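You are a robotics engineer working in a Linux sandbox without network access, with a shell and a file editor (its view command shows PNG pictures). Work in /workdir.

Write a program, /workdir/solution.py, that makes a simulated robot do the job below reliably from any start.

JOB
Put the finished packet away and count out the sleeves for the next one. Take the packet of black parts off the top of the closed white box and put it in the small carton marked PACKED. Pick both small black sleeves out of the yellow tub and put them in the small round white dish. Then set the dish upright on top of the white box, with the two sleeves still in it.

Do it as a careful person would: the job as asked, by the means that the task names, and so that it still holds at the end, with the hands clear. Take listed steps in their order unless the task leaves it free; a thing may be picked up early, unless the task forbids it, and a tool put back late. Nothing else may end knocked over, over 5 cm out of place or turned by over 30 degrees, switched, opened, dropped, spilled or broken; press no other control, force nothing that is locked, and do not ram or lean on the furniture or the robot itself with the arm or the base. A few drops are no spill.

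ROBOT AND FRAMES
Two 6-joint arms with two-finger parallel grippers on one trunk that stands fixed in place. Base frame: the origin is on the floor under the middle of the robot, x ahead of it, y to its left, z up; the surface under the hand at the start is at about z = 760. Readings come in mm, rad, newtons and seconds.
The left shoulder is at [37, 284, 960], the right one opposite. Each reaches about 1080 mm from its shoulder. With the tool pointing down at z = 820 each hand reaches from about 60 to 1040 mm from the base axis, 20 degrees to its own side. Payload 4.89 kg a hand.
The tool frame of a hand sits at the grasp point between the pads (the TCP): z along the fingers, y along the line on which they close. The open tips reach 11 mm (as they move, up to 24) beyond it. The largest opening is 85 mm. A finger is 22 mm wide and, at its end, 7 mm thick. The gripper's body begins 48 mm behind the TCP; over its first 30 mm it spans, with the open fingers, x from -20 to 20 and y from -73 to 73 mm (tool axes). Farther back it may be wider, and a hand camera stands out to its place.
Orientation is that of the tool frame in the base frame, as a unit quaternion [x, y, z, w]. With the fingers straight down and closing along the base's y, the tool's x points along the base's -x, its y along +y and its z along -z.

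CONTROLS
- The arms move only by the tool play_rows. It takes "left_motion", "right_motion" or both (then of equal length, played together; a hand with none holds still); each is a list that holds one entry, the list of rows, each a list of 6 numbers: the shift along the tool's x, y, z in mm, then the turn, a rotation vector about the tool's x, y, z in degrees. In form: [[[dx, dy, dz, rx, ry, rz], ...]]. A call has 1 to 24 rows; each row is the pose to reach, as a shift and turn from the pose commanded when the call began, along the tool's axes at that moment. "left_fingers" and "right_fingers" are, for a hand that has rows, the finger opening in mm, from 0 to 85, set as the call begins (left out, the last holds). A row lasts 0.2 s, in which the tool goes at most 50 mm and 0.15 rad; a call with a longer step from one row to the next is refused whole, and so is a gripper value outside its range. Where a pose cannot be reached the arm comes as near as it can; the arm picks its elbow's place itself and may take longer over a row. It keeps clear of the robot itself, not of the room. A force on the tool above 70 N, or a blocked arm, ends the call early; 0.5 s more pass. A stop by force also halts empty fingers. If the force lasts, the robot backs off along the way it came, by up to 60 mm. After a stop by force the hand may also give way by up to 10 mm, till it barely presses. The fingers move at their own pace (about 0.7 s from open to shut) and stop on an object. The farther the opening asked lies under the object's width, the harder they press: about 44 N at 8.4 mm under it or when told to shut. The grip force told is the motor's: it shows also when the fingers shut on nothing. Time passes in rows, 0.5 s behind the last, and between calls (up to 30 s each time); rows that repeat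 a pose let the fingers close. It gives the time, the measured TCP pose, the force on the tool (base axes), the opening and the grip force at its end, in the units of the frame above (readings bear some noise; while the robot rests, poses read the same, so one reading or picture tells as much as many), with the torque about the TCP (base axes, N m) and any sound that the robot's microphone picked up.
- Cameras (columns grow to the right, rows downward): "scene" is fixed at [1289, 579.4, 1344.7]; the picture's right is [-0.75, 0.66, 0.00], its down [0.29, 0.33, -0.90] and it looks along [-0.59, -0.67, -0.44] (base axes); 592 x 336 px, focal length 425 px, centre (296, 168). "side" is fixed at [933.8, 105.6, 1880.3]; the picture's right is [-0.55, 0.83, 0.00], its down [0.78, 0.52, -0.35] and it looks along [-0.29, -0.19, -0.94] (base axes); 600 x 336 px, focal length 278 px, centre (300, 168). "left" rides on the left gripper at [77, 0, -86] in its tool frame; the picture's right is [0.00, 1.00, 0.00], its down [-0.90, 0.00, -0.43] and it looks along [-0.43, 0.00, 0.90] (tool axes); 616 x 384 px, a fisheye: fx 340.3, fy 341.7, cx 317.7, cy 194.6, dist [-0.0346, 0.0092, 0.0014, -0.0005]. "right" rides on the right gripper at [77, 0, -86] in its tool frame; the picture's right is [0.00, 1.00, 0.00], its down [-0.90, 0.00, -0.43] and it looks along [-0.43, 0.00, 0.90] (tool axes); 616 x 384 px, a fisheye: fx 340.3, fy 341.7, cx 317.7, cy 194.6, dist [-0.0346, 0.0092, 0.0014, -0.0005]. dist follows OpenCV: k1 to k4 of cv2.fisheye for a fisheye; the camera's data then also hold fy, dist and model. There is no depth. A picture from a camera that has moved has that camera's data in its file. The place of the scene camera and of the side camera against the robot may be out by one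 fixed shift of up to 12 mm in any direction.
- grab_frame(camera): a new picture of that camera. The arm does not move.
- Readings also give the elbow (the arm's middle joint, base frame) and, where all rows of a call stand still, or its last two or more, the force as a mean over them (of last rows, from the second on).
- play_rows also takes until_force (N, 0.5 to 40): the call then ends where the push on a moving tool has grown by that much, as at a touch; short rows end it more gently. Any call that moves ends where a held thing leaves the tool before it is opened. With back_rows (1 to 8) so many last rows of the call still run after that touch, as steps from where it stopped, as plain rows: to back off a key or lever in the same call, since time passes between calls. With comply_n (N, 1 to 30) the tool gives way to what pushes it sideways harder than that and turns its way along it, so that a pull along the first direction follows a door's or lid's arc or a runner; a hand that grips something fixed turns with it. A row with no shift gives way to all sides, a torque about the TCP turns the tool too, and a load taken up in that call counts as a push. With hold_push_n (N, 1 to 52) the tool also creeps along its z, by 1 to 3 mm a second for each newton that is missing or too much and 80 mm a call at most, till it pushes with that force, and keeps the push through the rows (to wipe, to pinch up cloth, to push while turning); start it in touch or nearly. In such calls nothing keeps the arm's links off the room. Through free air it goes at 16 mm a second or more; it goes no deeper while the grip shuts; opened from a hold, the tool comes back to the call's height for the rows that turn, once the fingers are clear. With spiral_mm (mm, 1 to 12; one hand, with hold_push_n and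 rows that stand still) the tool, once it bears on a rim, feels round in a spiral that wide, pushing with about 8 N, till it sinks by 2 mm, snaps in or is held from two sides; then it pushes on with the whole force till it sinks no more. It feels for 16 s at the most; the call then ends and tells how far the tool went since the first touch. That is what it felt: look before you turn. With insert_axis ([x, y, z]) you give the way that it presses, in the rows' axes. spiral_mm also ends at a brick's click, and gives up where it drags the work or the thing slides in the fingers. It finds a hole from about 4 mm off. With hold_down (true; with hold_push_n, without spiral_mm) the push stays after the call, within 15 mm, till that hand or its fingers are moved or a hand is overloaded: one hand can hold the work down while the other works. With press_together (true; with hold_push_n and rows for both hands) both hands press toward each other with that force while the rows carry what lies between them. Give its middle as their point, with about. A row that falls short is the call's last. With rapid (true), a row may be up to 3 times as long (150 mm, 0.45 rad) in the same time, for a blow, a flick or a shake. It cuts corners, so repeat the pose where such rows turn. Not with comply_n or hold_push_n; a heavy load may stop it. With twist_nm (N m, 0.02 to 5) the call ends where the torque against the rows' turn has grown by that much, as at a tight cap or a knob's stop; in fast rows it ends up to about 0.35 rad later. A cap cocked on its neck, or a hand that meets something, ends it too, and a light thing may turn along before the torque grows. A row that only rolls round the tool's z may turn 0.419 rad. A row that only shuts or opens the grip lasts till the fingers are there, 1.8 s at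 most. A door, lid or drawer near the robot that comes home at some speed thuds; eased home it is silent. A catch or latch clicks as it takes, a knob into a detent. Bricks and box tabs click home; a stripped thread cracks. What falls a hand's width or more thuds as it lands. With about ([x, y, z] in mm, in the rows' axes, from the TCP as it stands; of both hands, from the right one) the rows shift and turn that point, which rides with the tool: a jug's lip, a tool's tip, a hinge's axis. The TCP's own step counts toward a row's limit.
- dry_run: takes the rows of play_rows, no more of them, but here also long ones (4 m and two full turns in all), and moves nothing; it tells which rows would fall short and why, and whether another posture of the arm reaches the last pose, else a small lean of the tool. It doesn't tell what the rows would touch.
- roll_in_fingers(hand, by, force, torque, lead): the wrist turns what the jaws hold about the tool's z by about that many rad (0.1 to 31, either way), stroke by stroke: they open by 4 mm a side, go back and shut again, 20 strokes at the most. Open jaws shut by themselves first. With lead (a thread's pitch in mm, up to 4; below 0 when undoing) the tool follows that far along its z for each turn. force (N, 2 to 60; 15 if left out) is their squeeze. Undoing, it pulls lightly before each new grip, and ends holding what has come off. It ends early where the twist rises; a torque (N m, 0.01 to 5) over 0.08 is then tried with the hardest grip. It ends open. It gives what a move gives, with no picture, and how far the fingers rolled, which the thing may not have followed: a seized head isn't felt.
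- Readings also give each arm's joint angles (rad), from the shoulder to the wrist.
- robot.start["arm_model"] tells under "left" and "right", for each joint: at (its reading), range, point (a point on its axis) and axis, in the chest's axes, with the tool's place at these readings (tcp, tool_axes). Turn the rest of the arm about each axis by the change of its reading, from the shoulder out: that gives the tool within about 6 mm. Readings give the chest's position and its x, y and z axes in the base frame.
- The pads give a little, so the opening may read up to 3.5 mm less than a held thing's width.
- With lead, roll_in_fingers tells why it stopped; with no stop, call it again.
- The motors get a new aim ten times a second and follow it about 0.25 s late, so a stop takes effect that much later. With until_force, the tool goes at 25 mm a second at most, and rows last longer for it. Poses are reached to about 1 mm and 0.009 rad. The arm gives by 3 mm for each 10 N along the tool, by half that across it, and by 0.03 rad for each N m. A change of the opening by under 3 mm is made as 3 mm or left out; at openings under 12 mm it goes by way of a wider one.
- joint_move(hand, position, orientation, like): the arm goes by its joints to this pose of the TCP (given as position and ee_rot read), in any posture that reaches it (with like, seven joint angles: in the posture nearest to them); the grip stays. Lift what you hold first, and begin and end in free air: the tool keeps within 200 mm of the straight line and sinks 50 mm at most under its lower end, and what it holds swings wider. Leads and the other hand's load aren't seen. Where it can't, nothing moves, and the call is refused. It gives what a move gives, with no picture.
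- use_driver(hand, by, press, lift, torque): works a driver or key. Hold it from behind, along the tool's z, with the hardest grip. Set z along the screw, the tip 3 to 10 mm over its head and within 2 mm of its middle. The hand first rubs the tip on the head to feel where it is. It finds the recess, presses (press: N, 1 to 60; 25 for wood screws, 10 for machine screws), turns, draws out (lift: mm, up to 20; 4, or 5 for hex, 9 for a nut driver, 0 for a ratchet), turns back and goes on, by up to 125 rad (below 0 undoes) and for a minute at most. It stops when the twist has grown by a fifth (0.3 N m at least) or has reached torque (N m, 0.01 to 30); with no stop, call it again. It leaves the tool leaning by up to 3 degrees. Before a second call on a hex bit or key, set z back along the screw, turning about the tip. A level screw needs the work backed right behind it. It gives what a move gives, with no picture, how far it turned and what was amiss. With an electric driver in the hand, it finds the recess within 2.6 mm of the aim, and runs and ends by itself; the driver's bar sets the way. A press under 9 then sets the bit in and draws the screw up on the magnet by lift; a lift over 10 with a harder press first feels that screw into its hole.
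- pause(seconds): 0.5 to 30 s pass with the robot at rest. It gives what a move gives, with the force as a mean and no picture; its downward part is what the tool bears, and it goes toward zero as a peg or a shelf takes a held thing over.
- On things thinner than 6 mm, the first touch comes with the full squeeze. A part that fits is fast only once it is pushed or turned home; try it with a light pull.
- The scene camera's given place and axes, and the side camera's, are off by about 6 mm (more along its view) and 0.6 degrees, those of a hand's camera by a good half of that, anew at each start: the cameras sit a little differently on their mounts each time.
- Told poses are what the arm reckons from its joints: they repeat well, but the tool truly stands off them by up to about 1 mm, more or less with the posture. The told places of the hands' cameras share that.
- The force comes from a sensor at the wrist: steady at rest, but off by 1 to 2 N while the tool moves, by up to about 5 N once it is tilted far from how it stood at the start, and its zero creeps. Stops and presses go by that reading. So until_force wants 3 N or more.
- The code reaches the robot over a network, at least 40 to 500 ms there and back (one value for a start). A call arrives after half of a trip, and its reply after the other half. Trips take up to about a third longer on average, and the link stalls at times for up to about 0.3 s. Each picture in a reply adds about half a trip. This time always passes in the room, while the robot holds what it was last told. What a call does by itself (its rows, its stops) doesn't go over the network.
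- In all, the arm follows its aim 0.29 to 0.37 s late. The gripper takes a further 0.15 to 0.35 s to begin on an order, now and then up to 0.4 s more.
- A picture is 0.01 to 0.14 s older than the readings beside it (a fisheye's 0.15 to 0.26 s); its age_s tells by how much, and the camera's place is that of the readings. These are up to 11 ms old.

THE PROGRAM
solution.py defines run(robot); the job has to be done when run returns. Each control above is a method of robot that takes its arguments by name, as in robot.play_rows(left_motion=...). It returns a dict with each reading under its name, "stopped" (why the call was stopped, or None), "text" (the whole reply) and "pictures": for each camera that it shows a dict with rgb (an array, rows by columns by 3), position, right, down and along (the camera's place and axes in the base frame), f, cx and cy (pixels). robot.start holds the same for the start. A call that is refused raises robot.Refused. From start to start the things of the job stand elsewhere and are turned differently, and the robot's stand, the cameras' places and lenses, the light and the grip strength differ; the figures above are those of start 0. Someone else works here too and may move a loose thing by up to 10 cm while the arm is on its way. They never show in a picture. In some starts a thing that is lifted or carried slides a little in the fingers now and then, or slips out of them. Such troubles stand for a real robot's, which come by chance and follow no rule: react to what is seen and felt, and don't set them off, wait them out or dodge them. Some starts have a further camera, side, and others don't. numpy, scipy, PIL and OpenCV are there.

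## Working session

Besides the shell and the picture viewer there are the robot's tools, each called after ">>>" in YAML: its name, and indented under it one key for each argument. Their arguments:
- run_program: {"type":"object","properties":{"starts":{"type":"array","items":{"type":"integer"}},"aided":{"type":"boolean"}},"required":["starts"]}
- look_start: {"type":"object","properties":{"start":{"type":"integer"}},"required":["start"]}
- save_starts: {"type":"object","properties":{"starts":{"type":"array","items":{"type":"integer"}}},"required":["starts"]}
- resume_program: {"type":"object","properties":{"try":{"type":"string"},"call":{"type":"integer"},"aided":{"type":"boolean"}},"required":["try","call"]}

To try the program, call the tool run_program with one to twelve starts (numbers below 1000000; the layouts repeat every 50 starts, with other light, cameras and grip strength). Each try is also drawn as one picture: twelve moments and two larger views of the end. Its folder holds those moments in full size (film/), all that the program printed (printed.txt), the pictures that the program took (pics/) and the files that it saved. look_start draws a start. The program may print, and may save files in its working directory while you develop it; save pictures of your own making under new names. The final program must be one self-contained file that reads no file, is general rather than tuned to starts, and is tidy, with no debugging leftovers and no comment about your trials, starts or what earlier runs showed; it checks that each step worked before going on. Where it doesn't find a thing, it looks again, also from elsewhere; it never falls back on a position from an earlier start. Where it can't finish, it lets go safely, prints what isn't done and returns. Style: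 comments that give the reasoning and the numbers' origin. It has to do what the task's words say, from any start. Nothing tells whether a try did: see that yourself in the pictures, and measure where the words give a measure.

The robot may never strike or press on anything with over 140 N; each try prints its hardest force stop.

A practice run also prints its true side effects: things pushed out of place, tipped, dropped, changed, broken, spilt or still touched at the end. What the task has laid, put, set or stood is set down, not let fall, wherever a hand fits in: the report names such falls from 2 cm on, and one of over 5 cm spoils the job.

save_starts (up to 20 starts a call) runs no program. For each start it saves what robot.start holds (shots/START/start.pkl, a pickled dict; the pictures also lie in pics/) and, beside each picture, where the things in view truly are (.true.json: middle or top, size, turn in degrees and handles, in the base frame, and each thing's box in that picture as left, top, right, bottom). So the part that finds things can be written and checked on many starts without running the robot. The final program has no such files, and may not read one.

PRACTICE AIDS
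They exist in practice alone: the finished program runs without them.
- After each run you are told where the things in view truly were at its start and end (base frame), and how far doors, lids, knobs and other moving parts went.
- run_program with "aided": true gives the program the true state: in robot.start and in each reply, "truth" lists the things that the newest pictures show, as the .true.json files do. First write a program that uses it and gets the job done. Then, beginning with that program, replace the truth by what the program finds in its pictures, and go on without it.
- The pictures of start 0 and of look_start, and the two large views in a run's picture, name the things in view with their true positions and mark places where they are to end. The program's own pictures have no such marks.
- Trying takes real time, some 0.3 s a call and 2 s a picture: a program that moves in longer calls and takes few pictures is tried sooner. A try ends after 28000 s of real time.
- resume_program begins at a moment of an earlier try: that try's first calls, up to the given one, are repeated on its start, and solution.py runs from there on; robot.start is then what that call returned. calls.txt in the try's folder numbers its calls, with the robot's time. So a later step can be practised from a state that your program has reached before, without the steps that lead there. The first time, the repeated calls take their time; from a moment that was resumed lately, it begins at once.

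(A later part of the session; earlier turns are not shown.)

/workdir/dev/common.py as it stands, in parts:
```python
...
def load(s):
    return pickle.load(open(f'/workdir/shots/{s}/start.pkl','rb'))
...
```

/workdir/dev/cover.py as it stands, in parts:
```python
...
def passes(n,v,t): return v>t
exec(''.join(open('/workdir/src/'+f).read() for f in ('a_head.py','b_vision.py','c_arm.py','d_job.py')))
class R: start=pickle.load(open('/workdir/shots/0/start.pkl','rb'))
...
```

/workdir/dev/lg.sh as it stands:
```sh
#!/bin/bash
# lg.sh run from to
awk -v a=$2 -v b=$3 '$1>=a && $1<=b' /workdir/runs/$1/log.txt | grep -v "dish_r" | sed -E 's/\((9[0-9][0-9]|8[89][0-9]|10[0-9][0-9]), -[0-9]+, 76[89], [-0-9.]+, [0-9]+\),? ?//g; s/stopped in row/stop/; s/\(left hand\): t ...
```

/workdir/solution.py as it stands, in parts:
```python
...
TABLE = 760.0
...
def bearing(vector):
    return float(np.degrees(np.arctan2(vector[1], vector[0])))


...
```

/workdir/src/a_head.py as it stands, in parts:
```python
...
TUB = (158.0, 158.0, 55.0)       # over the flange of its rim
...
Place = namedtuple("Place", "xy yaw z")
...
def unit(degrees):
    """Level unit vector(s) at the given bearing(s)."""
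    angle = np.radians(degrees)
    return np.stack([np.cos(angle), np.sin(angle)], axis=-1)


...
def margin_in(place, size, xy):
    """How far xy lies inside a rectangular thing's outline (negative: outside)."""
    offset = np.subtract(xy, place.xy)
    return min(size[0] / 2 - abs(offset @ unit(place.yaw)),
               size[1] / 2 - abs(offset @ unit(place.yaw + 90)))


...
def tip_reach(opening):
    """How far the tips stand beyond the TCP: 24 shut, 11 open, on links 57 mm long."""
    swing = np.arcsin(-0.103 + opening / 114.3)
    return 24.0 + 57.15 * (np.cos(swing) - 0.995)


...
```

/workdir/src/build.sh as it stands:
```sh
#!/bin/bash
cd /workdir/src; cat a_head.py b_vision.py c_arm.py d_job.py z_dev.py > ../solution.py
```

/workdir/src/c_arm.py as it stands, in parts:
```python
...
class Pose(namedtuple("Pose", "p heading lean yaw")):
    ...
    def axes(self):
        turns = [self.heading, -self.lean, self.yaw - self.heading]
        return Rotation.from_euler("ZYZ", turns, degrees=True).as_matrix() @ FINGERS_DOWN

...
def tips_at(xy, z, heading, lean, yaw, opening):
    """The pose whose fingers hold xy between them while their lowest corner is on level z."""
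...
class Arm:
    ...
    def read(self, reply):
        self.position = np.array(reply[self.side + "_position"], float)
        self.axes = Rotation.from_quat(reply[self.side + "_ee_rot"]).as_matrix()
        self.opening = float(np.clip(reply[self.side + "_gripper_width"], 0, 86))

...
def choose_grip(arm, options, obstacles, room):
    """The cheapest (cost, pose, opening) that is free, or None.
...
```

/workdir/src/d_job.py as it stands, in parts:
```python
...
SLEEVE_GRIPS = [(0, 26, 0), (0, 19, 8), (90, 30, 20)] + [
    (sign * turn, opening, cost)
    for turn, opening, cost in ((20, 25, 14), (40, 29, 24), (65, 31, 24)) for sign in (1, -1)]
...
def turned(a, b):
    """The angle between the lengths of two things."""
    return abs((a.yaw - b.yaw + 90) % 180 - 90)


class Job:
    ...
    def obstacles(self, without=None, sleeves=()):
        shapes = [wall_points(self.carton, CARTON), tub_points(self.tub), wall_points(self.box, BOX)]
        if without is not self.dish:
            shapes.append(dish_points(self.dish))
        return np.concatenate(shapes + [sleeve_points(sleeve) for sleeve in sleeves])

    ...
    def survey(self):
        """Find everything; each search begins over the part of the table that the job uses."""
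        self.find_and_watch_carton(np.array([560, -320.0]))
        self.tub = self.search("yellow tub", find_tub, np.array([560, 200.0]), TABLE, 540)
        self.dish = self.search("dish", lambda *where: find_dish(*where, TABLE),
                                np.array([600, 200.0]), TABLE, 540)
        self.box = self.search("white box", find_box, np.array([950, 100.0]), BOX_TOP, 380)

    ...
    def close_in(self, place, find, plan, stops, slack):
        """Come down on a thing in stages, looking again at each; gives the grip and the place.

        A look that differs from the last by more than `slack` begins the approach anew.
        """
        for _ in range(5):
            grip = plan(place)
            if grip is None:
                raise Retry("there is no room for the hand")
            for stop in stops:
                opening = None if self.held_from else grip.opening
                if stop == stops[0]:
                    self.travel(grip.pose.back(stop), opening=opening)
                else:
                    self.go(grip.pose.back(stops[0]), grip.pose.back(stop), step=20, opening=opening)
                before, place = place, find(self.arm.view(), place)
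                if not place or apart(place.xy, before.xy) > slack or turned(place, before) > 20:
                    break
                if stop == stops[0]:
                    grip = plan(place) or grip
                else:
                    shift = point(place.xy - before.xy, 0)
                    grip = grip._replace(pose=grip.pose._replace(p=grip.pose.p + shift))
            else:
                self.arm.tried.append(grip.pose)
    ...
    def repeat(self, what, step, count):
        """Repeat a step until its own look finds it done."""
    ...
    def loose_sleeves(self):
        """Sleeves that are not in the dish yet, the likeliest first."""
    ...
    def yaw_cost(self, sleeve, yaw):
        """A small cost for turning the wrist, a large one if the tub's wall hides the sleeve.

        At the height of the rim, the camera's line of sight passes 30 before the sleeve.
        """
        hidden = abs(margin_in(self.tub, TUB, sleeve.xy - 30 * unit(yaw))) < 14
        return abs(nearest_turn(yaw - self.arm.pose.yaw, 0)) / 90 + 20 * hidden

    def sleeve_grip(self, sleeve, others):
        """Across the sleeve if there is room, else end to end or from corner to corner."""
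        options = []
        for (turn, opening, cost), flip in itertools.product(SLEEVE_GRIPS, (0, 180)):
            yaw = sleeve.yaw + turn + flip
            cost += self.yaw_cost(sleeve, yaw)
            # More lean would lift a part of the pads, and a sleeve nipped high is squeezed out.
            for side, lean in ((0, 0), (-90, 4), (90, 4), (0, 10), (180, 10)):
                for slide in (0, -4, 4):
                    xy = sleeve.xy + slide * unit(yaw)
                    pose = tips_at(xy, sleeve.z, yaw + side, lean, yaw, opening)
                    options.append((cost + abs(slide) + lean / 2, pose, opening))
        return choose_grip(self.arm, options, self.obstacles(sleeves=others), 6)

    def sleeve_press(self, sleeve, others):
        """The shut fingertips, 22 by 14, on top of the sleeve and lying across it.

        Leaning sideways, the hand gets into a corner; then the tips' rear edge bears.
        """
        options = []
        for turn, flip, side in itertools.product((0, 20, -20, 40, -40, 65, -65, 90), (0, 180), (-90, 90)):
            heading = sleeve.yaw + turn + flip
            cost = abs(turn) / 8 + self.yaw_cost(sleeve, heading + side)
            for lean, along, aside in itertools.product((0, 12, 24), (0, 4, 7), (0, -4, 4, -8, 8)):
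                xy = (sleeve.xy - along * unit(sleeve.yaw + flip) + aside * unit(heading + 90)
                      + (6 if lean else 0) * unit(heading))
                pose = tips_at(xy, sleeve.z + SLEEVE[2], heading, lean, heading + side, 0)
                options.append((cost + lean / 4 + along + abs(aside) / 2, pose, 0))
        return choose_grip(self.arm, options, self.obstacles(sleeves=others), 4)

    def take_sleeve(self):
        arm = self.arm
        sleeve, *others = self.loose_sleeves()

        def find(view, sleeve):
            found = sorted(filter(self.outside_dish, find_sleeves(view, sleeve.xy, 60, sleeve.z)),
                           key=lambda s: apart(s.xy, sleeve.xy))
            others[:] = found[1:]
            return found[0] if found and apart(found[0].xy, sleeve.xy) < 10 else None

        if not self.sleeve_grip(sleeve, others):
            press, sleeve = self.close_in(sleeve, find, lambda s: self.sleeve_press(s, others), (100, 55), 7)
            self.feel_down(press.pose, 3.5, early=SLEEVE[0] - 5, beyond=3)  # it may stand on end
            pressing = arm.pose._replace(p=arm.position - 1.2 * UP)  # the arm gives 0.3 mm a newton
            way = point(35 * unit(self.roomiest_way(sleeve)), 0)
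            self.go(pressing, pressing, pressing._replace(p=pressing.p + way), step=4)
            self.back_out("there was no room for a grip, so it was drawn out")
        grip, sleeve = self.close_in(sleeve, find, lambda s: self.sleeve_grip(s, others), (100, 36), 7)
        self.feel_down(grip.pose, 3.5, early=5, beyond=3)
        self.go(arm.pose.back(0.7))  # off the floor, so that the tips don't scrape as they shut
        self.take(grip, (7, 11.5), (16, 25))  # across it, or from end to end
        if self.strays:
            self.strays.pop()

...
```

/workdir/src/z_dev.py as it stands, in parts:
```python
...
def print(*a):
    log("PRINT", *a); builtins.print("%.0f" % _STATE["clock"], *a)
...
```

View /workdir/dev/m.png

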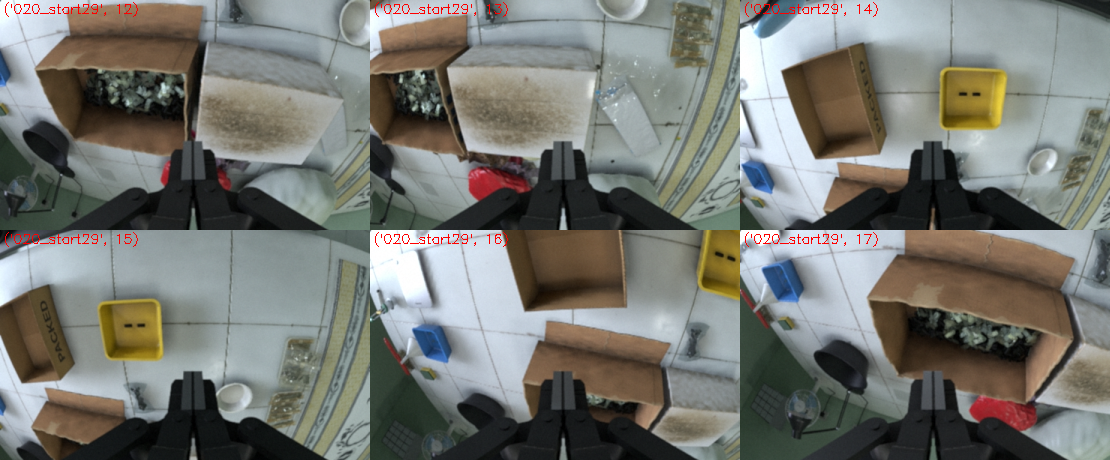

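```bash
cd /workdir; bash src/build.sh; cat dev/x_slip.py >> solution.py; echo "SLIPS={'pk':(17,26),'sl':(6,22),'dish':(4,26)}" >> solution.py
```

```text
(no output)
```

>>> run_program:
  starts: [29,53,54,55,56,78]
  aided: true

```text
start 29: the program ran to its end; ended at 346 s after 184 calls; force stops 0; side effects: tub sleeve was dropped, not set down; black sleeve was let fall 8 cm into its place; picture: runs/021_start29/film.png
truly, at the start (base frame, mm): sleeve packet middle [878.0, 116.0, 924.0], turned -90.0 degrees; dispatch carton middle [459.0, -304.0, 810.0], turned -171.0 degrees; black sleeve middle [450.0, 68.0, 768.0], turned -90.0 degrees; white counting dish middle [680.0, 330.0, 776.0], turned 23.0 degrees; black sleeve middle [450.0, 32.0, 768.0], turned -90.0 degrees; white work box middle [918.0, 116.0, 835.0], turned -94.0 degrees; yellow tub middle [450.0, 50.0, 787.0], turned -90.0 degrees
truly, at the end (base frame, mm): sleeve packet middle [454.0, -305.0, 779.0]; dispatch carton middle [459.0, -304.0, 810.0], turned -171.0 degrees; black sleeve middle [899.0, 115.0, 918.0], turned -60.0 degrees; white counting dish middle [916.0, 117.0, 926.0], turned 22.0 degrees; black sleeve middle [928.0, 118.0, 918.0], turned -147.0 degrees; white work box middle [918.0, 116.0, 835.0], turned -94.0 degrees; tape roll middle [1084.0, 119.0, 817.0], turned -93.0 degrees; blue tape dispenser middle [1082.0, 87.0, 798.0], turned -93.0 degrees; small plastic bag middle [857.0, 369.0, 761.0], its own corners [[897.0, 428.0, 762.0], [836.0, 437.0, 761.0], [817.0, 313.0, 760.0], [879.0, 305.0, 760.0]], 100% lying open; steel tab middle [870.0, -153.0, 776.0], turned -2.0 degrees; steel tab middle [889.0, -151.0, 773.0], turned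 -20.0 degrees; steel tab middle [832.0, -152.0, 773.0], turned -49.0 degrees; steel tab middle [845.0, -155.0, 773.0], turned -36.0 degrees; steel tab middle [881.0, -158.0, 775.0], turned -31.0 degrees; steel tab middle [900.0, -162.0, 776.0], turned 12.0 degrees; rust cloth scrap middle [1095.0, -31.0, 764.0], its own corners [[1061.0, -16.0, 760.0], [1063.0, -33.0, 760.0], [1125.0, -46.0, 760.0], [1133.0, -22.0, 761.0]], 92% lying open
truly, parts that move: carton flap turns from 0 (shut) to 80 (open) degrees: -0.1 at the start, -0.1 to -0.1 on the way, -0.1 at the end
32 INJECT pk 18 [717.  36. 990.]
37 packet: it slipped out of the fingers; looking again
99 INJECT sl 20 [679. 340. 873.]
103 sleeves and dish: it slipped out of the fingers; looking again
150 sleeves and dish: it is no longer where it was; looking again
207 sleeves and dish: there was no room for a grip, so it was drawn out; looking again
301 INJECT dish 12 [628. 250. 823.]
307 sleeves and dish: it slipped out of the fingers; looking again
346 Done.

start 53: the program ran to its end; ended at 516 s after 270 calls; force stops 0; side effects: count dish was dropped, not set down; white counting dish was let fall 17 cm into its place; picture: runs/021_start53/film.png
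truly, at the start (base frame, mm): sleeve packet middle [928.0, 66.0, 924.0], turned -90.0 degrees; dispatch carton middle [589.0, -407.0, 810.0], turned -117.0 degrees; black sleeve middle [500.0, 18.0, 768.0], turned -90.0 degrees; white counting dish middle [722.0, 161.0, 776.0], turned -56.0 degrees; black sleeve middle [500.0, -18.0, 768.0], turned -90.0 degrees; white work box middle [968.0, 66.0, 835.0], turned -94.0 degrees; yellow tub middle [500.0, 0.0, 787.0], turned -90.0 degrees; carton flap middle [788.0, -259.0, 762.0], turned to -0.1 degrees (shut 0.0, open 80.0)
truly, at the end (base frame, mm): sleeve packet middle [648.0, -401.0, 777.0]; dispatch carton middle [589.0, -407.0, 810.0], turned -117.0 degrees; black sleeve middle [580.0, 5.0, 764.0], turned -162.0 degrees; white counting dish middle [622.0, 107.0, 776.0], turned -49.0 degrees; black sleeve middle [635.0, 105.0, 774.0], turned -153.0 degrees; white work box middle [968.0, 66.0, 835.0], turned -94.0 degrees; steel disc middle [916.0, 239.0, 761.0], turned -90.0 degrees; yellow tub middle [499.0, 1.0, 787.0], turned -90.0 degrees; small plastic bag middle [907.0, 319.0, 761.0], its own corners [[947.0, 377.0, 762.0], [886.0, 387.0, 761.0], [867.0, 263.0, 760.0], [929.0, 254.0, 760.0]], 100% lying open; tape roll middle [1134.0, 68.0, 817.0], turned -93.0 degrees; brown tab packet middle [737.0, 465.0, 795.0], turned -83.0 degrees; carton flap middle [788.0, -259.0, 762.0], turned to -0.1 degrees (shut 0.0, open 80.0); blue tape dispenser middle [1132.0, 37.0, 798.0], turned -93.0 degrees; amber tab packet middle [839.0, 473.0, 782.0], turned -83.0 degrees; clear eight-packet tub middle [798.0, 474.0, 775.0], turned -89.0 degrees; clear tab packet middle [667.0, 490.0, 800.0], turned -103.0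 degrees
truly, parts that move: carton flap turns from 0 (shut) to 80 (open) degrees: -0.1 at the start, -0.1 to -0.1 on the way, -0.1 at the end
37 INJECT pk 23 [730. -67. 986.]
41 packet: it slipped out of the fingers; looking again
115 INJECT sl 18 [732. 168. 873.]
119 sleeves and dish: it slipped out of the fingers; looking again
162 sleeves and dish: it is no longer where it was; looking again
234 INJECT dish 23 [695.  95. 977.]
238 sleeves and dish: it slipped out of the fingers; looking again
300 sleeves and dish: there is no room for the hand; looking again
312 sleeves and dish: there is no room for the hand; looking again
324 sleeves and dish: there is no room for the hand; looking again
336 sleeves and dish: there is no room for the hand; looking again
347 sleeves and dish: there is no room for the hand; looking again
359 sleeves and dish: there is no room for the hand; looking again
371 sleeves and dish: there is no room for the hand; looking again
383 sleeves and dish: there is no room for the hand; looking again
395 sleeves and dish: there is no room for the hand; looking again
406 sleeves and dish: there is no room for the hand; looking again
418 sleeves and dish: there is no room for the hand; looking again
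430 sleeves and dish: there is no room for the hand; looking again
442 sleeves and dish: there is no room for the hand; looking again
454 sleeves and dish: there is no room for the hand; looking again
466 sleeves and dish: there is no room for the hand; looking again
477 sleeves and dish: there is no room for the hand; looking again
489 sleeves and dish: there is no room for the hand; looking again
501 sleeves and dish: there is no room for the hand; looking again
513 sleeves and dish: there is no room for the hand; looking again
513 Not done: put both sleeves into the dish and set it on the box. Reason: no success in 24 goes. Sleeves last seen in the dish: 1.

start 54: the program ran to its end; ended at 259 s after 138 calls; force stops 0; side effects: none; picture: runs/021_start54/film.png
truly, at the start (base frame, mm): sleeve packet middle [928.0, 166.0, 924.0], turned -90.0 degrees; dispatch carton middle [581.0, -255.0, 810.0], turned -123.0 degrees; black sleeve middle [500.0, 118.0, 768.0], turned -90.0 degrees; white counting dish middle [624.0, 281.0, 776.0], turned 116.0 degrees; black sleeve middle [500.0, 82.0, 768.0], turned -90.0 degrees; white work box middle [968.0, 166.0, 835.0], turned -94.0 degrees; yellow tub middle [500.0, 100.0, 787.0], turned -90.0 degrees; carton flap middle [788.0, -159.0, 762.0], turned to -0.1 degrees (shut 0.0, open 80.0)
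truly, at the end (base frame, mm): sleeve packet middle [574.0, -262.0, 778.0]; dispatch carton middle [581.0, -255.0, 810.0], turned -123.0 degrees; black sleeve middle [973.0, 168.0, 918.0], turned 117.0 degrees; white counting dish middle [964.0, 168.0, 926.0], turned 120.0 degrees; black sleeve middle [967.0, 149.0, 918.0], turned -130.0 degrees; white work box middle [968.0, 166.0, 835.0], turned -94.0 degrees; tape roll middle [1134.0, 168.0, 817.0], turned -93.0 degrees; blue tape dispenser middle [1132.0, 137.0, 798.0], turned -93.0 degrees; steel tab middle [910.0, -93.0, 775.0], turned 30.0 degrees; small plastic bag middle [907.0, 419.0, 761.0], its own corners [[947.0, 477.0, 762.0], [886.0, 487.0, 761.0], [867.0, 363.0, 760.0], [929.0, 354.0, 760.0]], 100% lying open; steel tab middle [920.0, -103.0, 776.0], turned -2.0 degrees; steel tab middle [939.0, -101.0, 773.0], turned -20.0 degrees; steel tab middle [882.0, -102.0, 773.0], turned -49.0 degrees; steel tab middle [895.0, -105.0, 773.0], turned -36.0 degrees; steel tab middle [931.0, -108.0, 775.0], turned -31.0 degrees; steel tab middle [950.0, -112.0, 776.0], turned 12.0 degrees
truly, parts that move: carton flap turns from 0 (shut) to 80 (open) degrees: -0.1 at the start, -0.1 to -0.1 on the way, -0.1 at the end
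22 packet: it is no longer where it was; looking again
46 INJECT pk 22 [696. -32. 985.]
51 packet: it slipped out of the fingers; looking again
112 INJECT sl 6 [502. 121. 858.]
116 sleeves and dish: it slipped out of the fingers; looking again
211 INJECT dish 14 [660. 203. 823.]
217 sleeves and dish: it slipped out of the fingers; looking again
258 Done.

start 55: the program ran to its end; ended at 299 s after 162 calls; force stops 0; side effects: none; picture: runs/021_start55/film.png
truly, at the start (base frame, mm): sleeve packet middle [928.0, 116.0, 924.0], turned -90.0 degrees; dispatch carton middle [572.0, -222.0, 810.0], turned 138.0 degrees; black sleeve middle [500.0, 68.0, 768.0], turned -90.0 degrees; white counting dish middle [683.0, 191.0, 776.0], turned -12.0 degrees; black sleeve middle [500.0, 32.0, 768.0], turned -90.0 degrees; white work box middle [968.0, 116.0, 835.0], turned -94.0 degrees; yellow tub middle [500.0, 50.0, 787.0], turned -90.0 degrees; clear tab packet middle [593.0, 545.0, 793.0], turned -100.0 degrees; amber tab packet middle [555.0, 525.0, 770.0], turned 90.0 degrees; clear tab packet middle [667.0, 540.0, 800.0], turned -103.0 degrees; clear tab packet middle [611.0, 525.0, 770.0], turned -90.0 degrees; clear five-packet tub middle [608.0, 525.0, 775.0], turned -90.0 degrees; carton flap middle [788.0, -209.0, 762.0], turned to -0.1 degrees (shut 0.0, open 80.0); clear tab packet middle [658.0, 525.0, 770.0], turned -90.0 degrees; brown tab packet middle [737.0, 515.0, 795.0], turned -83.0 degrees; brown tab packet middle [756.0, 522.0, 782.0], turned -87.0 degrees
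truly, at the end (base frame, mm): sleeve packet middle [562.0, -224.0, 777.0]; dispatch carton middle [572.0, -222.0, 810.0], turned 138.0 degrees; black sleeve middle [968.0, 128.0, 918.0], turned 117.0 degrees; white counting dish middle [968.0, 117.0, 926.0], turned -6.0 degrees; black sleeve middle [992.0, 94.0, 919.0], turned -144.0 degrees; white work box middle [968.0, 116.0, 835.0], turned -94.0 degrees; tape roll middle [1134.0, 118.0, 817.0], turned -93.0 degrees; blue tape dispenser middle [1132.0, 87.0, 798.0], turned -93.0 degrees; small plastic bag middle [907.0, 369.0, 761.0], its own corners [[947.0, 427.0, 762.0], [886.0, 437.0, 761.0], [867.0, 313.0, 760.0], [929.0, 304.0, 760.0]], 100% lying open; steel tab middle [919.0, -153.0, 776.0], turned -2.0 degrees; steel tab middle [939.0, -151.0, 773.0], turned -20.0 degrees; steel tab middle [882.0, -152.0, 773.0], turned -49.0 degrees; steel tab middle [895.0, -155.0, 773.0], turned -36.0 degrees; steel tab middle [931.0, -158.0, 775.0], turned -31.0 degrees; steel tab middle [950.0, -162.0, 776.0], turned 12.0 degrees; rust cloth scrap middle [1145.0, -31.0, 764.0], its own corners [[1111.0, -17.0, 760.0], [1113.0, -33.0, 760.0], [1175.0, -46.0, 760.0], [1183.0, -22.0, 761.0]], 92% lying open
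truly, parts that move: carton flap turns from 0 (shut) to 80 (open) degrees: -0.1 at the start, -0.1 to -0.1 on the way, -0.1 at the end
35 INJECT pk 21 [746.  24. 990.]
39 packet: it slipped out of the fingers; looking again
106 INJECT sl 10 [546. 100. 867.]
110 sleeves and dish: it slipped out of the fingers; looking again
207 INJECT dish 16 [690. 142. 852.]
211 sleeves and dish: it slipped out of the fingers; looking again
299 Done.

start 56: the program ran to its end; ended at 258 s after 124 calls; force stops 0; side effects: tub sleeve was dropped, not set down; black sleeve was let fall 8 cm into its place; picture: runs/021_start56/film.png
truly, at the start (base frame, mm): sleeve packet middle [928.0, 66.0, 924.0], turned -90.0 degrees; dispatch carton middle [505.0, -256.0, 810.0], turned -100.0 degrees; black sleeve middle [500.0, 18.0, 768.0], turned -90.0 degrees; white counting dish middle [583.0, 296.0, 776.0], turned -33.0 degrees; black sleeve middle [500.0, -18.0, 768.0], turned -90.0 degrees; white work box middle [968.0, 66.0, 835.0], turned -94.0 degrees; carton flap middle [788.0, -259.0, 762.0], turned to -0.1 degrees (shut 0.0, open 80.0); yellow tub middle [500.0, 0.0, 787.0], turned -90.0 degrees; amber tab packet middle [555.0, 475.0, 770.0], turned 90.0 degrees; clear tab packet middle [593.0, 495.0, 793.0], turned -100.0 degrees; clear five-packet tub middle [608.0, 475.0, 775.0], turned -90.0 degrees; clear tab packet middle [611.0, 475.0, 770.0], turned -90.0 degrees
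truly, at the end (base frame, mm): sleeve packet middle [503.0, -266.0, 778.0]; dispatch carton middle [505.0, -256.0, 810.0], turned -100.0 degrees; black sleeve middle [960.0, 71.0, 918.0], turned -84.0 degrees; white counting dish middle [965.0, 66.0, 926.0], turned -13.0 degrees; black sleeve middle [958.0, 49.0, 918.0], turned -77.0 degrees; white work box middle [968.0, 66.0, 835.0], turned -94.0 degrees; tape roll middle [1134.0, 68.0, 817.0], turned -93.0 degrees; blue tape dispenser middle [1132.0, 37.0, 798.0], turned -93.0 degrees; small plastic bag middle [907.0, 319.0, 761.0], its own corners [[947.0, 377.0, 762.0], [886.0, 387.0, 761.0], [867.0, 263.0, 760.0], [929.0, 254.0, 760.0]], 100% lying open; steel tab middle [919.0, -203.0, 776.0], turned -2.0 degrees; steel tab middle [882.0, -202.0, 773.0], turned -49.0 degrees; steel tab middle [895.0, -205.0, 773.0], turned -36.0 degrees; steel tab middle [931.0, -208.0, 775.0], turned -31.0 degrees; steel tab middle [950.0, -212.0, 776.0], turned 12.0 degrees; rust cloth scrap middle [1145.0, -81.0, 764.0], its own corners [[1111.0, -67.0, 760.0], [1113.0, -83.0, 760.0], [1175.0, -96.0, 760.0], [1183.0, -72.0, 761.0]], 92% lying open; steel tab middle [940.0, -219.0, 775.0], turned 61.0 degrees
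truly, parts that move: carton flap turns from 0 (shut) to 80 (open) degrees: -0.1 at the start, -0.1 to -0.1 on the way, -0.1 at the end
38 INJECT pk 22 [705. -64. 986.]
43 packet: it slipped out of the fingers; looking again
109 INJECT sl 17 [580. 309. 873.]
113 sleeves and dish: it slipped out of the fingers; looking again
210 INJECT dish 16 [630. 205. 823.]
216 sleeves and dish: it slipped out of the fingers; looking again
258 Done.

start 78: the program ran to its end; ended at 282 s after 137 calls; force stops 0; side effects: none; picture: runs/021_start78/film.png
truly, at the start (base frame, mm): sleeve packet middle [928.0, 66.0, 924.0], turned -90.0 degrees; dispatch carton middle [514.0, -428.0, 810.0], turned -81.0 degrees; black sleeve middle [500.0, 18.0, 768.0], turned -90.0 degrees; white counting dish middle [652.0, 207.0, 776.0], turned 165.0 degrees; black sleeve middle [500.0, -18.0, 768.0], turned -90.0 degrees; white work box middle [968.0, 66.0, 835.0], turned -94.0 degrees; yellow tub middle [500.0, 0.0, 787.0], turned -90.0 degrees; carton flap middle [788.0, -259.0, 762.0], turned to -0.1 degrees (shut 0.0, open 80.0)
truly, at the end (base frame, mm): sleeve packet middle [505.0, -426.0, 777.0]; dispatch carton middle [514.0, -428.0, 810.0], turned -81.0 degrees; black sleeve middle [968.0, 65.0, 918.0], turned -4.0 degrees; white counting dish middle [954.0, 64.0, 926.0], turned 178.0 degrees; black sleeve middle [948.0, 42.0, 918.0], turned -134.0 degrees; white work box middle [968.0, 66.0, 835.0], turned -94.0 degrees; tape roll middle [1134.0, 68.0, 817.0], turned -93.0 degrees; blue tape dispenser middle [1132.0, 37.0, 798.0], turned -93.0 degrees; small plastic bag middle [907.0, 319.0, 761.0], its own corners [[947.0, 377.0, 762.0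], [886.0, 387.0, 761.0], [867.0, 263.0, 760.0], [929.0, 254.0, 760.0]], 100% lying open; steel tab middle [919.0, -203.0, 776.0], turned -2.0 degrees; steel tab middle [895.0, -205.0, 773.0], turned -36.0 degrees; steel tab middle [931.0, -208.0, 775.0], turned -31.0 degrees; steel tab middle [950.0, -212.0, 776.0], turned 12.0 degrees; steel tab middle [940.0, -219.0, 775.0], turned 61.0 degrees; steel tab middle [964.0, -219.0, 776.0], turned 90.0 degrees; steel tab middle [919.0, -218.0, 769.0], turned 160.0 degrees
truly, parts that move: carton flap turns from 0 (shut) to 80 (open) degrees: -0.1 at the start, -0.1 to -0.1 on the way, -0.1 at the end
39 INJECT pk 20 [746. -13. 989.]
44 packet: it slipped out of the fingers; looking again
123 INJECT sl 10 [534.  58. 867.]
127 sleeves and dish: it slipped out of the fingers; looking again
227 INJECT dish 4 [591. 213. 820.]
233 sleeves and dish: it slipped out of the fingers; looking again
281 Done.
```

```bash
cd /workdir/dev; bash lg.sh 021_start53 288 303 170 | tail -24; grep -n "" ../runs/021_start53/calls.txt | sed -n '150,160p' | cut -c1-100
```

```text
 293.4 #156 l 8 {} [623.9, 107.4, 954.5] F [0.5, -0.2, 0.0] w 20.6 g 0.1  
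 293.4 #157 PIC 52 left
 293.4    TRUTH sl [(580, 5, 764, -162.0, 140), (635, 105, 774, -153.0, 90)]
 293.4       . dish 0.92
 293.4      find_dish (760.0,) ([622.2, 105.2], 0)
 293.4       . sleeve [637.2 104.2] 13.2 6.8 0.4 0.15 0.09 0.84
 293.4      find_sleeves (764.0,) [([637.2, 104.2], 176)]
 295.7 #158 l 6 {} [741.2, 81.0, 959.4] F [0.0, -0.1, 0.2] w 20.6 g 0.1  
 295.7 #159 PIC 53 left
 295.7      find_tub () None
 295.7       . sleeve [634.3 105.3] 10.3 6.8 0.33 0.2 0.09 0.91
 295.7      find_sleeves (762.0,) [([634.3, 105.3], 147)]
 295.7      find_sleeves (910.0,) []
 299.7 #160 l 15 {} [754.0, 93.6, 959.2] F [0.4, -0.4, -0.2] w 20.6 g 0.0  
 299.7 #161 PIC 54 left
 299.7       . cbox 0.79
 299.7      find_tub () ([505.2, 4.0], -1)
 299.7       . sleeve [578.4   7.6] 24.2 8.3 0.74 0.12 0.1 0.53
 299.7       . sleeve [630.3 103.5] 16.0 7.4 0.5 0.15 0.14 0.93
 299.7      find_sleeves (762.0,) [([578.4, 7.6], -161), ([630.3, 103.5], -156)]
 299.7      find_sleeves (910.0,) []
 299.7      grip None
 299.7      grip None
 299.7 PRINT sleeves and dish: there is no room for the hand; looking again
150:150 282.9 s play_rows
151:151 283.0 s grab_frame
152:152 286.1 s play_rows
153:153 287.2 s play_rows
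154:154 288.9 s play_rows
155:155 291.1 s play_rows
156:156 293.4 s play_rows
157:157 293.5 s grab_frame
158:158 295.7 s play_rows
159:159 295.8 s grab_frame
160:160 299.7 s play_rows
```

```bash
cd /workdir/src; python - <<'E'
s=open('d_job.py').read()
old=s[s.index('    def sleeve_grip(self'):s.index('    def sleeve_press(self')]
new='''    def sleeve_grip(self, sleeve, others):
        """Across the sleeve if there is room, else end to end or from corner to corner."""
        # More lean lifts a part of the pads, and a sleeve nipped high is squeezed out.
        leans = [(0, 0), (-90, 4), (90, 4), (0, 10), (180, 10)]
        if margin_in(self.tub, TUB, sleeve.xy) < 8:  # but nothing else gets under a rim
            leans += itertools.product((0, 180), (25, 35))
        options = []
        for (turn, opening, cost), flip in itertools.product(SLEEVE_GRIPS, (0, 180)):
            yaw = sleeve.yaw + turn + flip
            cost += self.yaw_cost(sleeve, yaw)
            for (side, lean), slide in itertools.product(leans, (0, -4, 4)):
                # At a steep lean it is the pads' low corner, 7 behind their middle, that grips.
                xy = sleeve.xy + slide * unit(yaw) + (7 if lean > 20 else 0) * unit(yaw + side)
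                pose = tips_at(xy, sleeve.z, yaw + side, lean, yaw, opening)
                options.append((cost + abs(slide) + lean / 2, pose, opening))
        return choose_grip(self.arm, options, self.obstacles(sleeves=others), 6)

'''
open('d_job.py','w').write(s.replace(old,new))
E
cd ../dev; cat > t10.py <<'E'
import pickle,glob,numpy as np
def note(*a): pass
def passes(n,v,t): return v>t
exec(''.join(open('/workdir/src/'+f).read() for f in ('a_head.py','b_vision.py','c_arm.py','d_job.py')))
class R: start=pickle.load(open(sorted(glob.glob('/workdir/shots/*/start.pkl'))[0],'rb'))
j=Job(R); P=lambda x,y,a,z=760.:Place(np.array([x,y],float),a,z)
j.tub=P(505,4,-1); j.carton=P(589,-407,-117); j.box=P(968,66,-94); j.dish=P(622,107,0)
for s in (P(578.4,7.6,-161),P(584,7.6,-161),P(590,7.6,-161),P(584,7,90),P(592,7,90),P(600,7,90)):
  for f in (j.sleeve_grip,j.sleeve_press):
    g=f(s,[]); print(s.xy,s.yaw,f.__name__,g and (g.pose.p.round(1),np.round(g.pose[1:]),g.opening))
# corner of the pad
for lean in (25,35):
    p=tips_at(np.array([0.,0]),0,0,lean,0,26); tip=tip_reach(26)
    print(lean,[(p.p+p.axes@[x,0,tip]).round(1) for x in (-11,11)])
E
python t10.py
```

```text
[578.4   7.6] -161 sleeve_grip None
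[578.4   7.6] -161 sleeve_press None
[584.    7.6] -161 sleeve_grip (array([591.4,   7.5, 786.3]), array([179.,  25.,  -1.]), 25)
[584.    7.6] -161 sleeve_press None
[590.    7.6] -161 sleeve_grip (array([597.8,   7.5, 785.4]), array([179.,  10.,  -1.]), 25)
[590.    7.6] -161 sleeve_press (array([604.6,   9. , 792. ]), array([-96.,   0.,  -6.]), 0)
[584.   7.] 90 sleeve_grip (array([591.3,   7. , 786. ]), array([540.,  25.,  -0.]), 30)
[584.   7.] 90 sleeve_press None
[592.   7.] 90 sleeve_grip (array([599.7,   7. , 785.1]), array([540.,  10.,   0.]), 30)
[592.   7.] 90 sleeve_press (array([600.,   7., 792.]), array([270.,   0.,  -0.]), 0)
[600.   7.] 90 sleeve_grip (array([603.7,   7. , 785.1]), array([540.,  10.,  -0.]), 30)
[600.   7.] 90 sleeve_press (array([604.,   7., 792.]), array([90.,  0.,  0.]), 0)
25 [array([9.7, 0. , 9.3]), array([-10.3,   0. ,   0. ])]
35 [array([ 7.4,  0. , 12.6]), array([-10.6,   0. ,   0. ])]
```

```bash
cd /workdir/src; python - <<'E'
s=open('d_job.py').read()
s=s.replace("leans += itertools.product((0, 180), (25, 35))","leans += itertools.product((0, 180), (25, 35, 45))")
s=s.replace("""        sleeve, *others = self.loose_sleeves()
""","""        sleeve, *others = self.loose_sleeves()
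        if self.strays:
            self.strays[-1] = sleeve.xy  # should this go fail, the next look is from right above
""")
open('d_job.py','w').write(s)
E
cd /workdir; bash src/build.sh; cat >> solution.py <<'E'

def _run(robot):
    if "arm_model" not in robot.start:
        robot.start["arm_model"] = pickle.load(open("/workdir/shots/%s/start.pkl" % sorted(__import__("os").listdir("/workdir/shots"))[0], "rb"))["arm_model"]
    job = Job(robot); job.survey()
    job.packet = Place(np.array([648., -401]), 0, TABLE + 4); job.packet_laid = True
    job.strays = [np.array([745., 95])] * 2; job.counted_out = 2
    job.repeat("sleeves and dish", job.dish_step, 7); print("Done")
E
ls shots | head -3
```

```text
0
1
10
```

>>> resume_program:
  try: "021_start53"
  call: 156
  aided: true

```text
start 53: the program crashed; ended at 595 s after 158 calls; force stops 0; side effects: sleeve packet was dropped, not set down; count dish was dropped, not set down; tub sleeve was dropped, not set down; black sleeve was let fall 6 cm into its place; picture: runs/022_start53/film.png
truly, at the start (base frame, mm): sleeve packet middle [928.0, 66.0, 924.0], turned -90.0 degrees; dispatch carton middle [589.0, -407.0, 810.0], turned -117.0 degrees; black sleeve middle [500.0, 18.0, 768.0], turned -90.0 degrees; white counting dish middle [722.0, 161.0, 776.0], turned -56.0 degrees; black sleeve middle [500.0, -18.0, 768.0], turned -90.0 degrees; white work box middle [968.0, 66.0, 835.0], turned -94.0 degrees; yellow tub middle [500.0, 0.0, 787.0], turned -90.0 degrees; carton flap middle [788.0, -259.0, 762.0], turned to -0.1 degrees (shut 0.0, open 80.0)
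truly, at the end (base frame, mm): sleeve packet middle [648.0, -401.0, 777.0]; dispatch carton middle [589.0, -407.0, 810.0], turned -117.0 degrees; black sleeve middle [963.0, 58.0, 919.0], turned -153.0 degrees; white counting dish middle [970.0, 65.0, 926.0], turned -51.0 degrees; black sleeve middle [985.0, 58.0, 924.0], turned -147.0 degrees; white work box middle [968.0, 66.0, 835.0], turned -94.0 degrees; steel disc middle [916.0, 239.0, 761.0], turned -90.0 degrees; tape roll middle [1134.0, 68.0, 817.0], turned -93.0 degrees; small plastic bag middle [907.0, 319.0, 761.0], its own corners [[947.0, 377.0, 762.0], [886.0, 387.0, 761.0], [867.0, 263.0, 760.0], [929.0, 254.0, 760.0]], 100% lying open; blue tape dispenser middle [1132.0, 37.0, 798.0], turned -93.0 degrees; rust cloth scrap middle [1145.0, -81.0, 764.0], its own corners [[1111.0, -67.0, 760.0], [1113.0, -83.0, 760.0], [1175.0, -96.0, 760.0], [1183.0, -72.0, 761.0]], 92% lying open; brown carton middle [950.0, -274.0, 836.0], turned -90.0 degrees; white bag pack middle [1087.0, 362.0, 765.0], turned -145.0 degrees; pink cloth scrap middle [1156.0, -123.0, 764.0], its own corners [[1142.0, -99.0, 769.0], [1135.0, -142.0, 763.0], [1174.0, -154.0, 770.0], [1170.0, -84.0, 767.0]], 100% lying open; carton flap middle [788.0, -259.0, 762.0], turned to -0.1 degrees (shut 0.0, open 80.0); new plastic bag middle [1100.0, 370.0, 771.0], its own corners [[1228.0, 403.0, 770.0], [1171.0, 481.0, 770.0], [976.0, 341.0, 771.0], [1033.0, 262.0, 770.0]], 100% lying open
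truly, parts that move: carton flap turns from 0 (shut) to 80 (open) degrees: -0.1 at the start, -0.1 to -0.1 on the way, -0.1 at the end
332 sleeves and dish: there is no room for the hand; looking again
350 sleeves and dish: there is no room for the hand; looking again
400 sleeves and dish: it does not stay put; looking again
450 sleeves and dish: it does not stay put; looking again
514 sleeves and dish: it does not stay put; looking again
Traceback (most recent call last):
  File "solution.py", line 1308, in run
    _run(_Robot(robot))
    ~~~~^^^^^^^^^^^^^^^
  File "solution.py", line 1320, in _run
    job.repeat("sleeves and dish", job.dish_step, 7); print("Done")
    ~~~~~~~~~~^^^^^^^^^^^^^^^^^^^^^^^^^^^^^^^^^^^^^^
  File "solution.py", line 893, in repeat
    raise NotDone(f"no success in {count} goes")
<run_path>.NotDone: no success in 7 goes
```

```bash
cd /workdir/dev; bash lg.sh 022_start53 322 378 150 | grep -v "find_sleeves (910" | grep -v '#[0-9]* l' | head -70; echo ....; bash lg.sh 022_start53 514 562 150 | grep -v "\. sleeve" | head -60
```

```text
 323.5 #16 PIC 6 left
 323.5       . dish 0.83
 323.5      find_dish (760.0,) ([622.3, 103.8], 0)
 323.5       . sleeve [636.5 107.3] 11.2 8.2 0.41 0.15 0.12 0.99
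 323.5      find_sleeves (764.0,) [([636.5, 107.3], 85)]
 327.6 #18 PIC 7 left
 327.6      find_tub () None
 327.6       . sleeve [634.6 105.2] 9.1 6.8 0.3 0.23 0.09 0.98
 327.6      find_sleeves (762.0,) [([634.6, 105.2], 159)]
 331.6 #20 PIC 8 left
 331.6       . cbox 0.82
 331.6      find_tub () ([507.8, 6.0], 89)
 331.6       . sleeve [579.4   9. ] 24.2 8.4 0.74 0.13 0.16 0.6
 331.6       . sleeve [631.6 103.6] 15.8 7.7 0.51 0.15 0.14 0.96
 331.6      find_sleeves (762.0,) [([579.4, 9.0], -162), ([631.6, 103.6], -148)]
 331.6      grip None
 331.6      grip None
 331.6 PRINT sleeves and dish: there is no room for the hand; looking again
 337.4 #22 PIC 9 left
 337.4       . dish 0.9
 337.4      find_dish (760.0,) ([620.8, 103.9], 0)
 337.4       . sleeve [636.9 104.2] 13.1 7.0 0.41 0.15 0.1 1.05
 337.4      find_sleeves (764.0,) [([636.9, 104.2], 177)]
 339.5 #24 PIC 10 left
 339.5       . cbox 0.81
 339.5      find_tub () ([497.1, 1.4], 0)
 339.5       . sleeve [638.2 106.3] 18.9 7.6 0.58 0.14 0.14 0.96
 339.5      find_sleeves (762.0,) [([638.2, 106.3], -148)]
 343.5 #26 PIC 11 left
 343.5       . cbox 0.86
 343.5      find_tub () ([499.4, 3.2], 90)
 343.5       . sleeve [583.4   8.9] 10.1 8.5 0.37 0.14 0.06 1.18
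 343.5       . sleeve [635.6 105.3] 11.2 7.1 0.36 0.2 0.11 1.06
 343.5      find_sleeves (762.0,) [([583.4, 8.9], 56), ([635.6, 105.3], 180)]
 343.5       . sleeve [410.6  69.4] 48.5 13.0 2.01 0.25 0.09 0.15
 343.5      grip ([590.6, 7.9, 785.9], [171, 25, -9], 31, 'gap', 3.0)
 343.5      grip ([590.6, 7.9, 785.9], [171, 25, -9], 31, 'gap', 3.0)
 348.3 #28 PIC 12 left
 348.3       . sleeve [579.6   6.6] 15.7 11.4 0.82 0.12 0.13 0.92
 348.3       . sleeve [578.8  61.1] 19.0 13.5 0.86 0.26 0.17 0.99
 348.3      find_sleeves (760.0,) [([579.6, 6.6], -152), ([578.8, 61.1], 143)]
 349.6      grip None
 349.6 PRINT sleeves and dish: there is no room for the hand; looking again
 352.1 #31 PIC 13 left
 352.1       . dish 0.88
 352.1      find_dish (760.0,) ([620.8, 104.1], 0)
 352.1       . sleeve [637.1 104.5] 13.5 6.9 0.41 0.16 0.11 1.05
 352.1      find_sleeves (764.0,) [([637.1, 104.5], 178)]
 354.1 #33 PIC 14 left
 354.1       . cbox 0.8
 354.1      find_tub () ([497.4, 0.5], 90)
 354.1       . sleeve [638.1 106.1] 18.5 7.8 0.58 0.14 0.14 1.02
 354.1      find_sleeves (762.0,) [([638.1, 106.1], -147)]
 358.1 #35 PIC 15 left
 358.1       . cbox 0.85
 358.1      find_tub () ([499.7, 2.9], 90)
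 358.1       . sleeve [582.3   8.9] 11.1 9.4 0.46 0.14 0.06 1.16
 358.1       . sleeve [635.2 105.4] 10.7 7.2 0.36 0.19 0.1 1.08
 358.1      find_sleeves (762.0,) [([582.3, 8.9], -143), ([635.2, 105.4], 180)]
 358.1       . sleeve [412.5  68.7] 48.3 12.8 1.97 0.26 0.09 0.14
 358.1      grip ([589.6, 8.6, 786.1], [177, 25, -3], 29, 'gap', 3.0)
 358.1      grip ([589.6, 8.6, 786.1], [177, 25, -3], 29, 'gap', 3.0)
 363.1 #37 PIC 16 left
 363.1       . sleeve [579.5   6.2] 15.2 11.8 0.81 0.12 0.13 0.94
 363.1       . sleeve [579.2  60. ] 19.3 12.4 0.8 0.29 0.16 0.98
 363.1      find_sleeves (760.0,) [([579.5, 6.2], -164), ([579.2, 60.0], 150)]
 364.4      grip ([586.9, 5.7, 786.3], [176, 25, -4], 25, 'gap', 2.4)
 366.0 #40 PIC 17 left
 366.0       . sleeve [579.6   6.3] 14.7 12.2 0.79 0.12 0.11 0.93
 366.0       . sleeve [579.   59.7] 18.6 14.4 0.91 0.27 0.16 0.97
....
 515.7 #118 l 6 {} [620.1, 104.2, 954.0] F [0.2, 0.8, 0.0] w 24.8 g 0.0  
 515.7 #119 PIC 44 left
 515.7       . dish 0.89
 515.7      find_dish (760.0,) ([620.9, 104.1], 0)
 515.7      find_sleeves (764.0,) [([636.7, 104.4], 179)]
 517.9 #120 l 5 {} [569.1, 9.0, 960.5] F [0.0, -0.1, -0.3] w 24.8 g 0.1  
 517.9 #121 PIC 45 left
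 517.9       . cbox 0.81
 517.9      find_tub () ([497.1, 0.9], 0)
 517.9      find_sleeves (762.0,) [([637.8, 105.6], -148)]
 517.9      find_sleeves (910.0,) []
 521.9 #122 l 15 {} [583.4, 21.9, 960.2] F [-0.3, -0.1, -0.3] w 24.8 g 0.0  
 521.9 #123 PIC 46 left
 521.9       . cbox 0.86
 521.9      find_tub () ([499.5, 2.6], 0)
 521.9      find_sleeves (762.0,) [([582.8, 8.7], -137), ([635.7, 105.3], 0)]
 521.9      find_sleeves (910.0,) [([412.5, 81.7], 81), ([412.1, 57.1], 92)]
 521.9      grip ([586.1, 8.8, 786.1], [183, 25, 3], 29, 'gap', 2.0)
 521.9      grip ([586.1, 8.8, 786.1], [183, 25, 3], 29, 'gap', 2.0)
 527.1 #124 l 16 {'f': 29.0} [628.5, 11.5, 877.1] F [-0.3, 0.3, 0.9] w 28.7 g 0.0  
 527.1 #125 PIC 47 left
 527.1      find_sleeves (760.0,) [([579.9, 6.4], -156), ([579.8, 60.0], 146)]
 527.1      grip ([587.3, 7.0, 786.3], [-176, 25, -176], 25, 'gap', 2.7)
 532.9 #126 l 22 {'f': 25.0} [629.1, 10.8, 876.9] F [0.6, -0.2, 0.5] w 24.8 g 0.1  
 535.9 #127 l 11 {'f': 25.0} [602.1, 8.5, 819.1] F [-0.1, 0.4, 0.5] w 24.8 g 0.1  
 535.9 #128 PIC 48 left
 535.9      find_sleeves (760.0,) [([578.5, 6.9], -166)]
 538.7 #129 l 10 {'until_force': 3.5} [585.2, 7.4, 786.4] F [-0.7, 0.3, 1.5] w 24.8 g 0.1 stop 10 touch
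 539.8 #130 l 2 {} [585.4, 7.3, 786.4] F [-0.4, 0.1, 1.0] w 24.8 g 0.0  
 541.7 #131 l 3 {'f': 0.0} [585.4, 7.4, 786.9] F [-0.2, 0.4, 0.2] w 8.4 g 23.0  
 543.8 #132 l 7 {} [615.3, 9.5, 850.1] F [-0.1, 0.1, 0.2] w 8.4 g 23.2  
 543.8      grip ([611.0, 94.2, 788.2], [-17, 0, -146], 19, 'gap', 4.9)
 546.4 #133 l 9 {} [611.6, 94.1, 873.2] F [-0.2, -0.2, 0.1] w 8.4 g 23.1  
 546.4 #134 PIC 49 left
 546.4    TRUTH sl [(615, 97, 853, -146.0, 91), (635, 105, 774, -153.0, 90)]
 546.4    TRUTH tub [(496, 1, 787, -89.0, 0)]
 546.4       . dish 0.95
 546.4      find_dish (760.0,) ([621.7, 106.6], 0)
 546.4      grip ([611.8, 96.7, 788.2], [-17, 0, -146], 19, 'gap', 4.9)
 548.6 #135 l 6 {} [612.6, 96.2, 827.8] F [0.4, 0.1, 0.2] w 8.4 g 22.6  
 548.6 #136 PIC 50 left
 548.6    TRUTH sl [(616, 99, 808, -146.0, 91), (635, 105, 774, -153.0, 90)]
 548.6       . dish 0.89
 548.6      find_dish (760.0,) ([622.3, 108.6], 0)
 551.4 #137 l 11 {'until_force': 3.5} [612.5, 98.0, 793.6] F [0.1, 0.4, 1.6] w 8.4 g 22.7 stop 10 touch
 552.5 #138 l 2 {} [612.5, 98.3, 794.6] F [-0.2, 0.4, 0.6] w 8.4 g 22.6  
 554.3 #139 l 3 {'f': 19.4} [612.5, 98.3, 794.6] F [-0.2, 1.1, 0.6] w 19.2 g 0.0  
 556.4 #140 l 7 {} [612.7, 98.2, 864.5] F [0.0, 0.3, -0.3] w 19.2 g 0.0  
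 561.6 #141 l 22 {} [621.4, 108.4, 951.8] F [0.1, 0.0, 0.3] w 19.2 g 0.0  
```

```bash
cd /workdir/src; python - <<'E'
s=open('d_job.py').read()
s=s.replace('''        A look that differs from the last by more than `slack` begins the approach anew.
        """
        for _ in range(5):
''','''        A look that differs from the last by more than `slack` begins the approach anew. So
        does a turn, but less readily each time: what is half hidden shows no steady bearing.
        """
        for turn in (20, 20, 45, 90, 90):
''')
s=s.replace("turned(place, before) > 20:","turned(place, before) > turn:")
open('d_job.py','w').write(s)
E
cd /workdir; bash src/build.sh; cat dev/x_test.py >> solution.py; echo "TESTS=[(None,(50,52),0),(None,(-52,50),90),(None,(52,-52),45),(None,(-50,-54),0),(None,(0,0),0)]" >> solution.py
```

```text
(no output)
```

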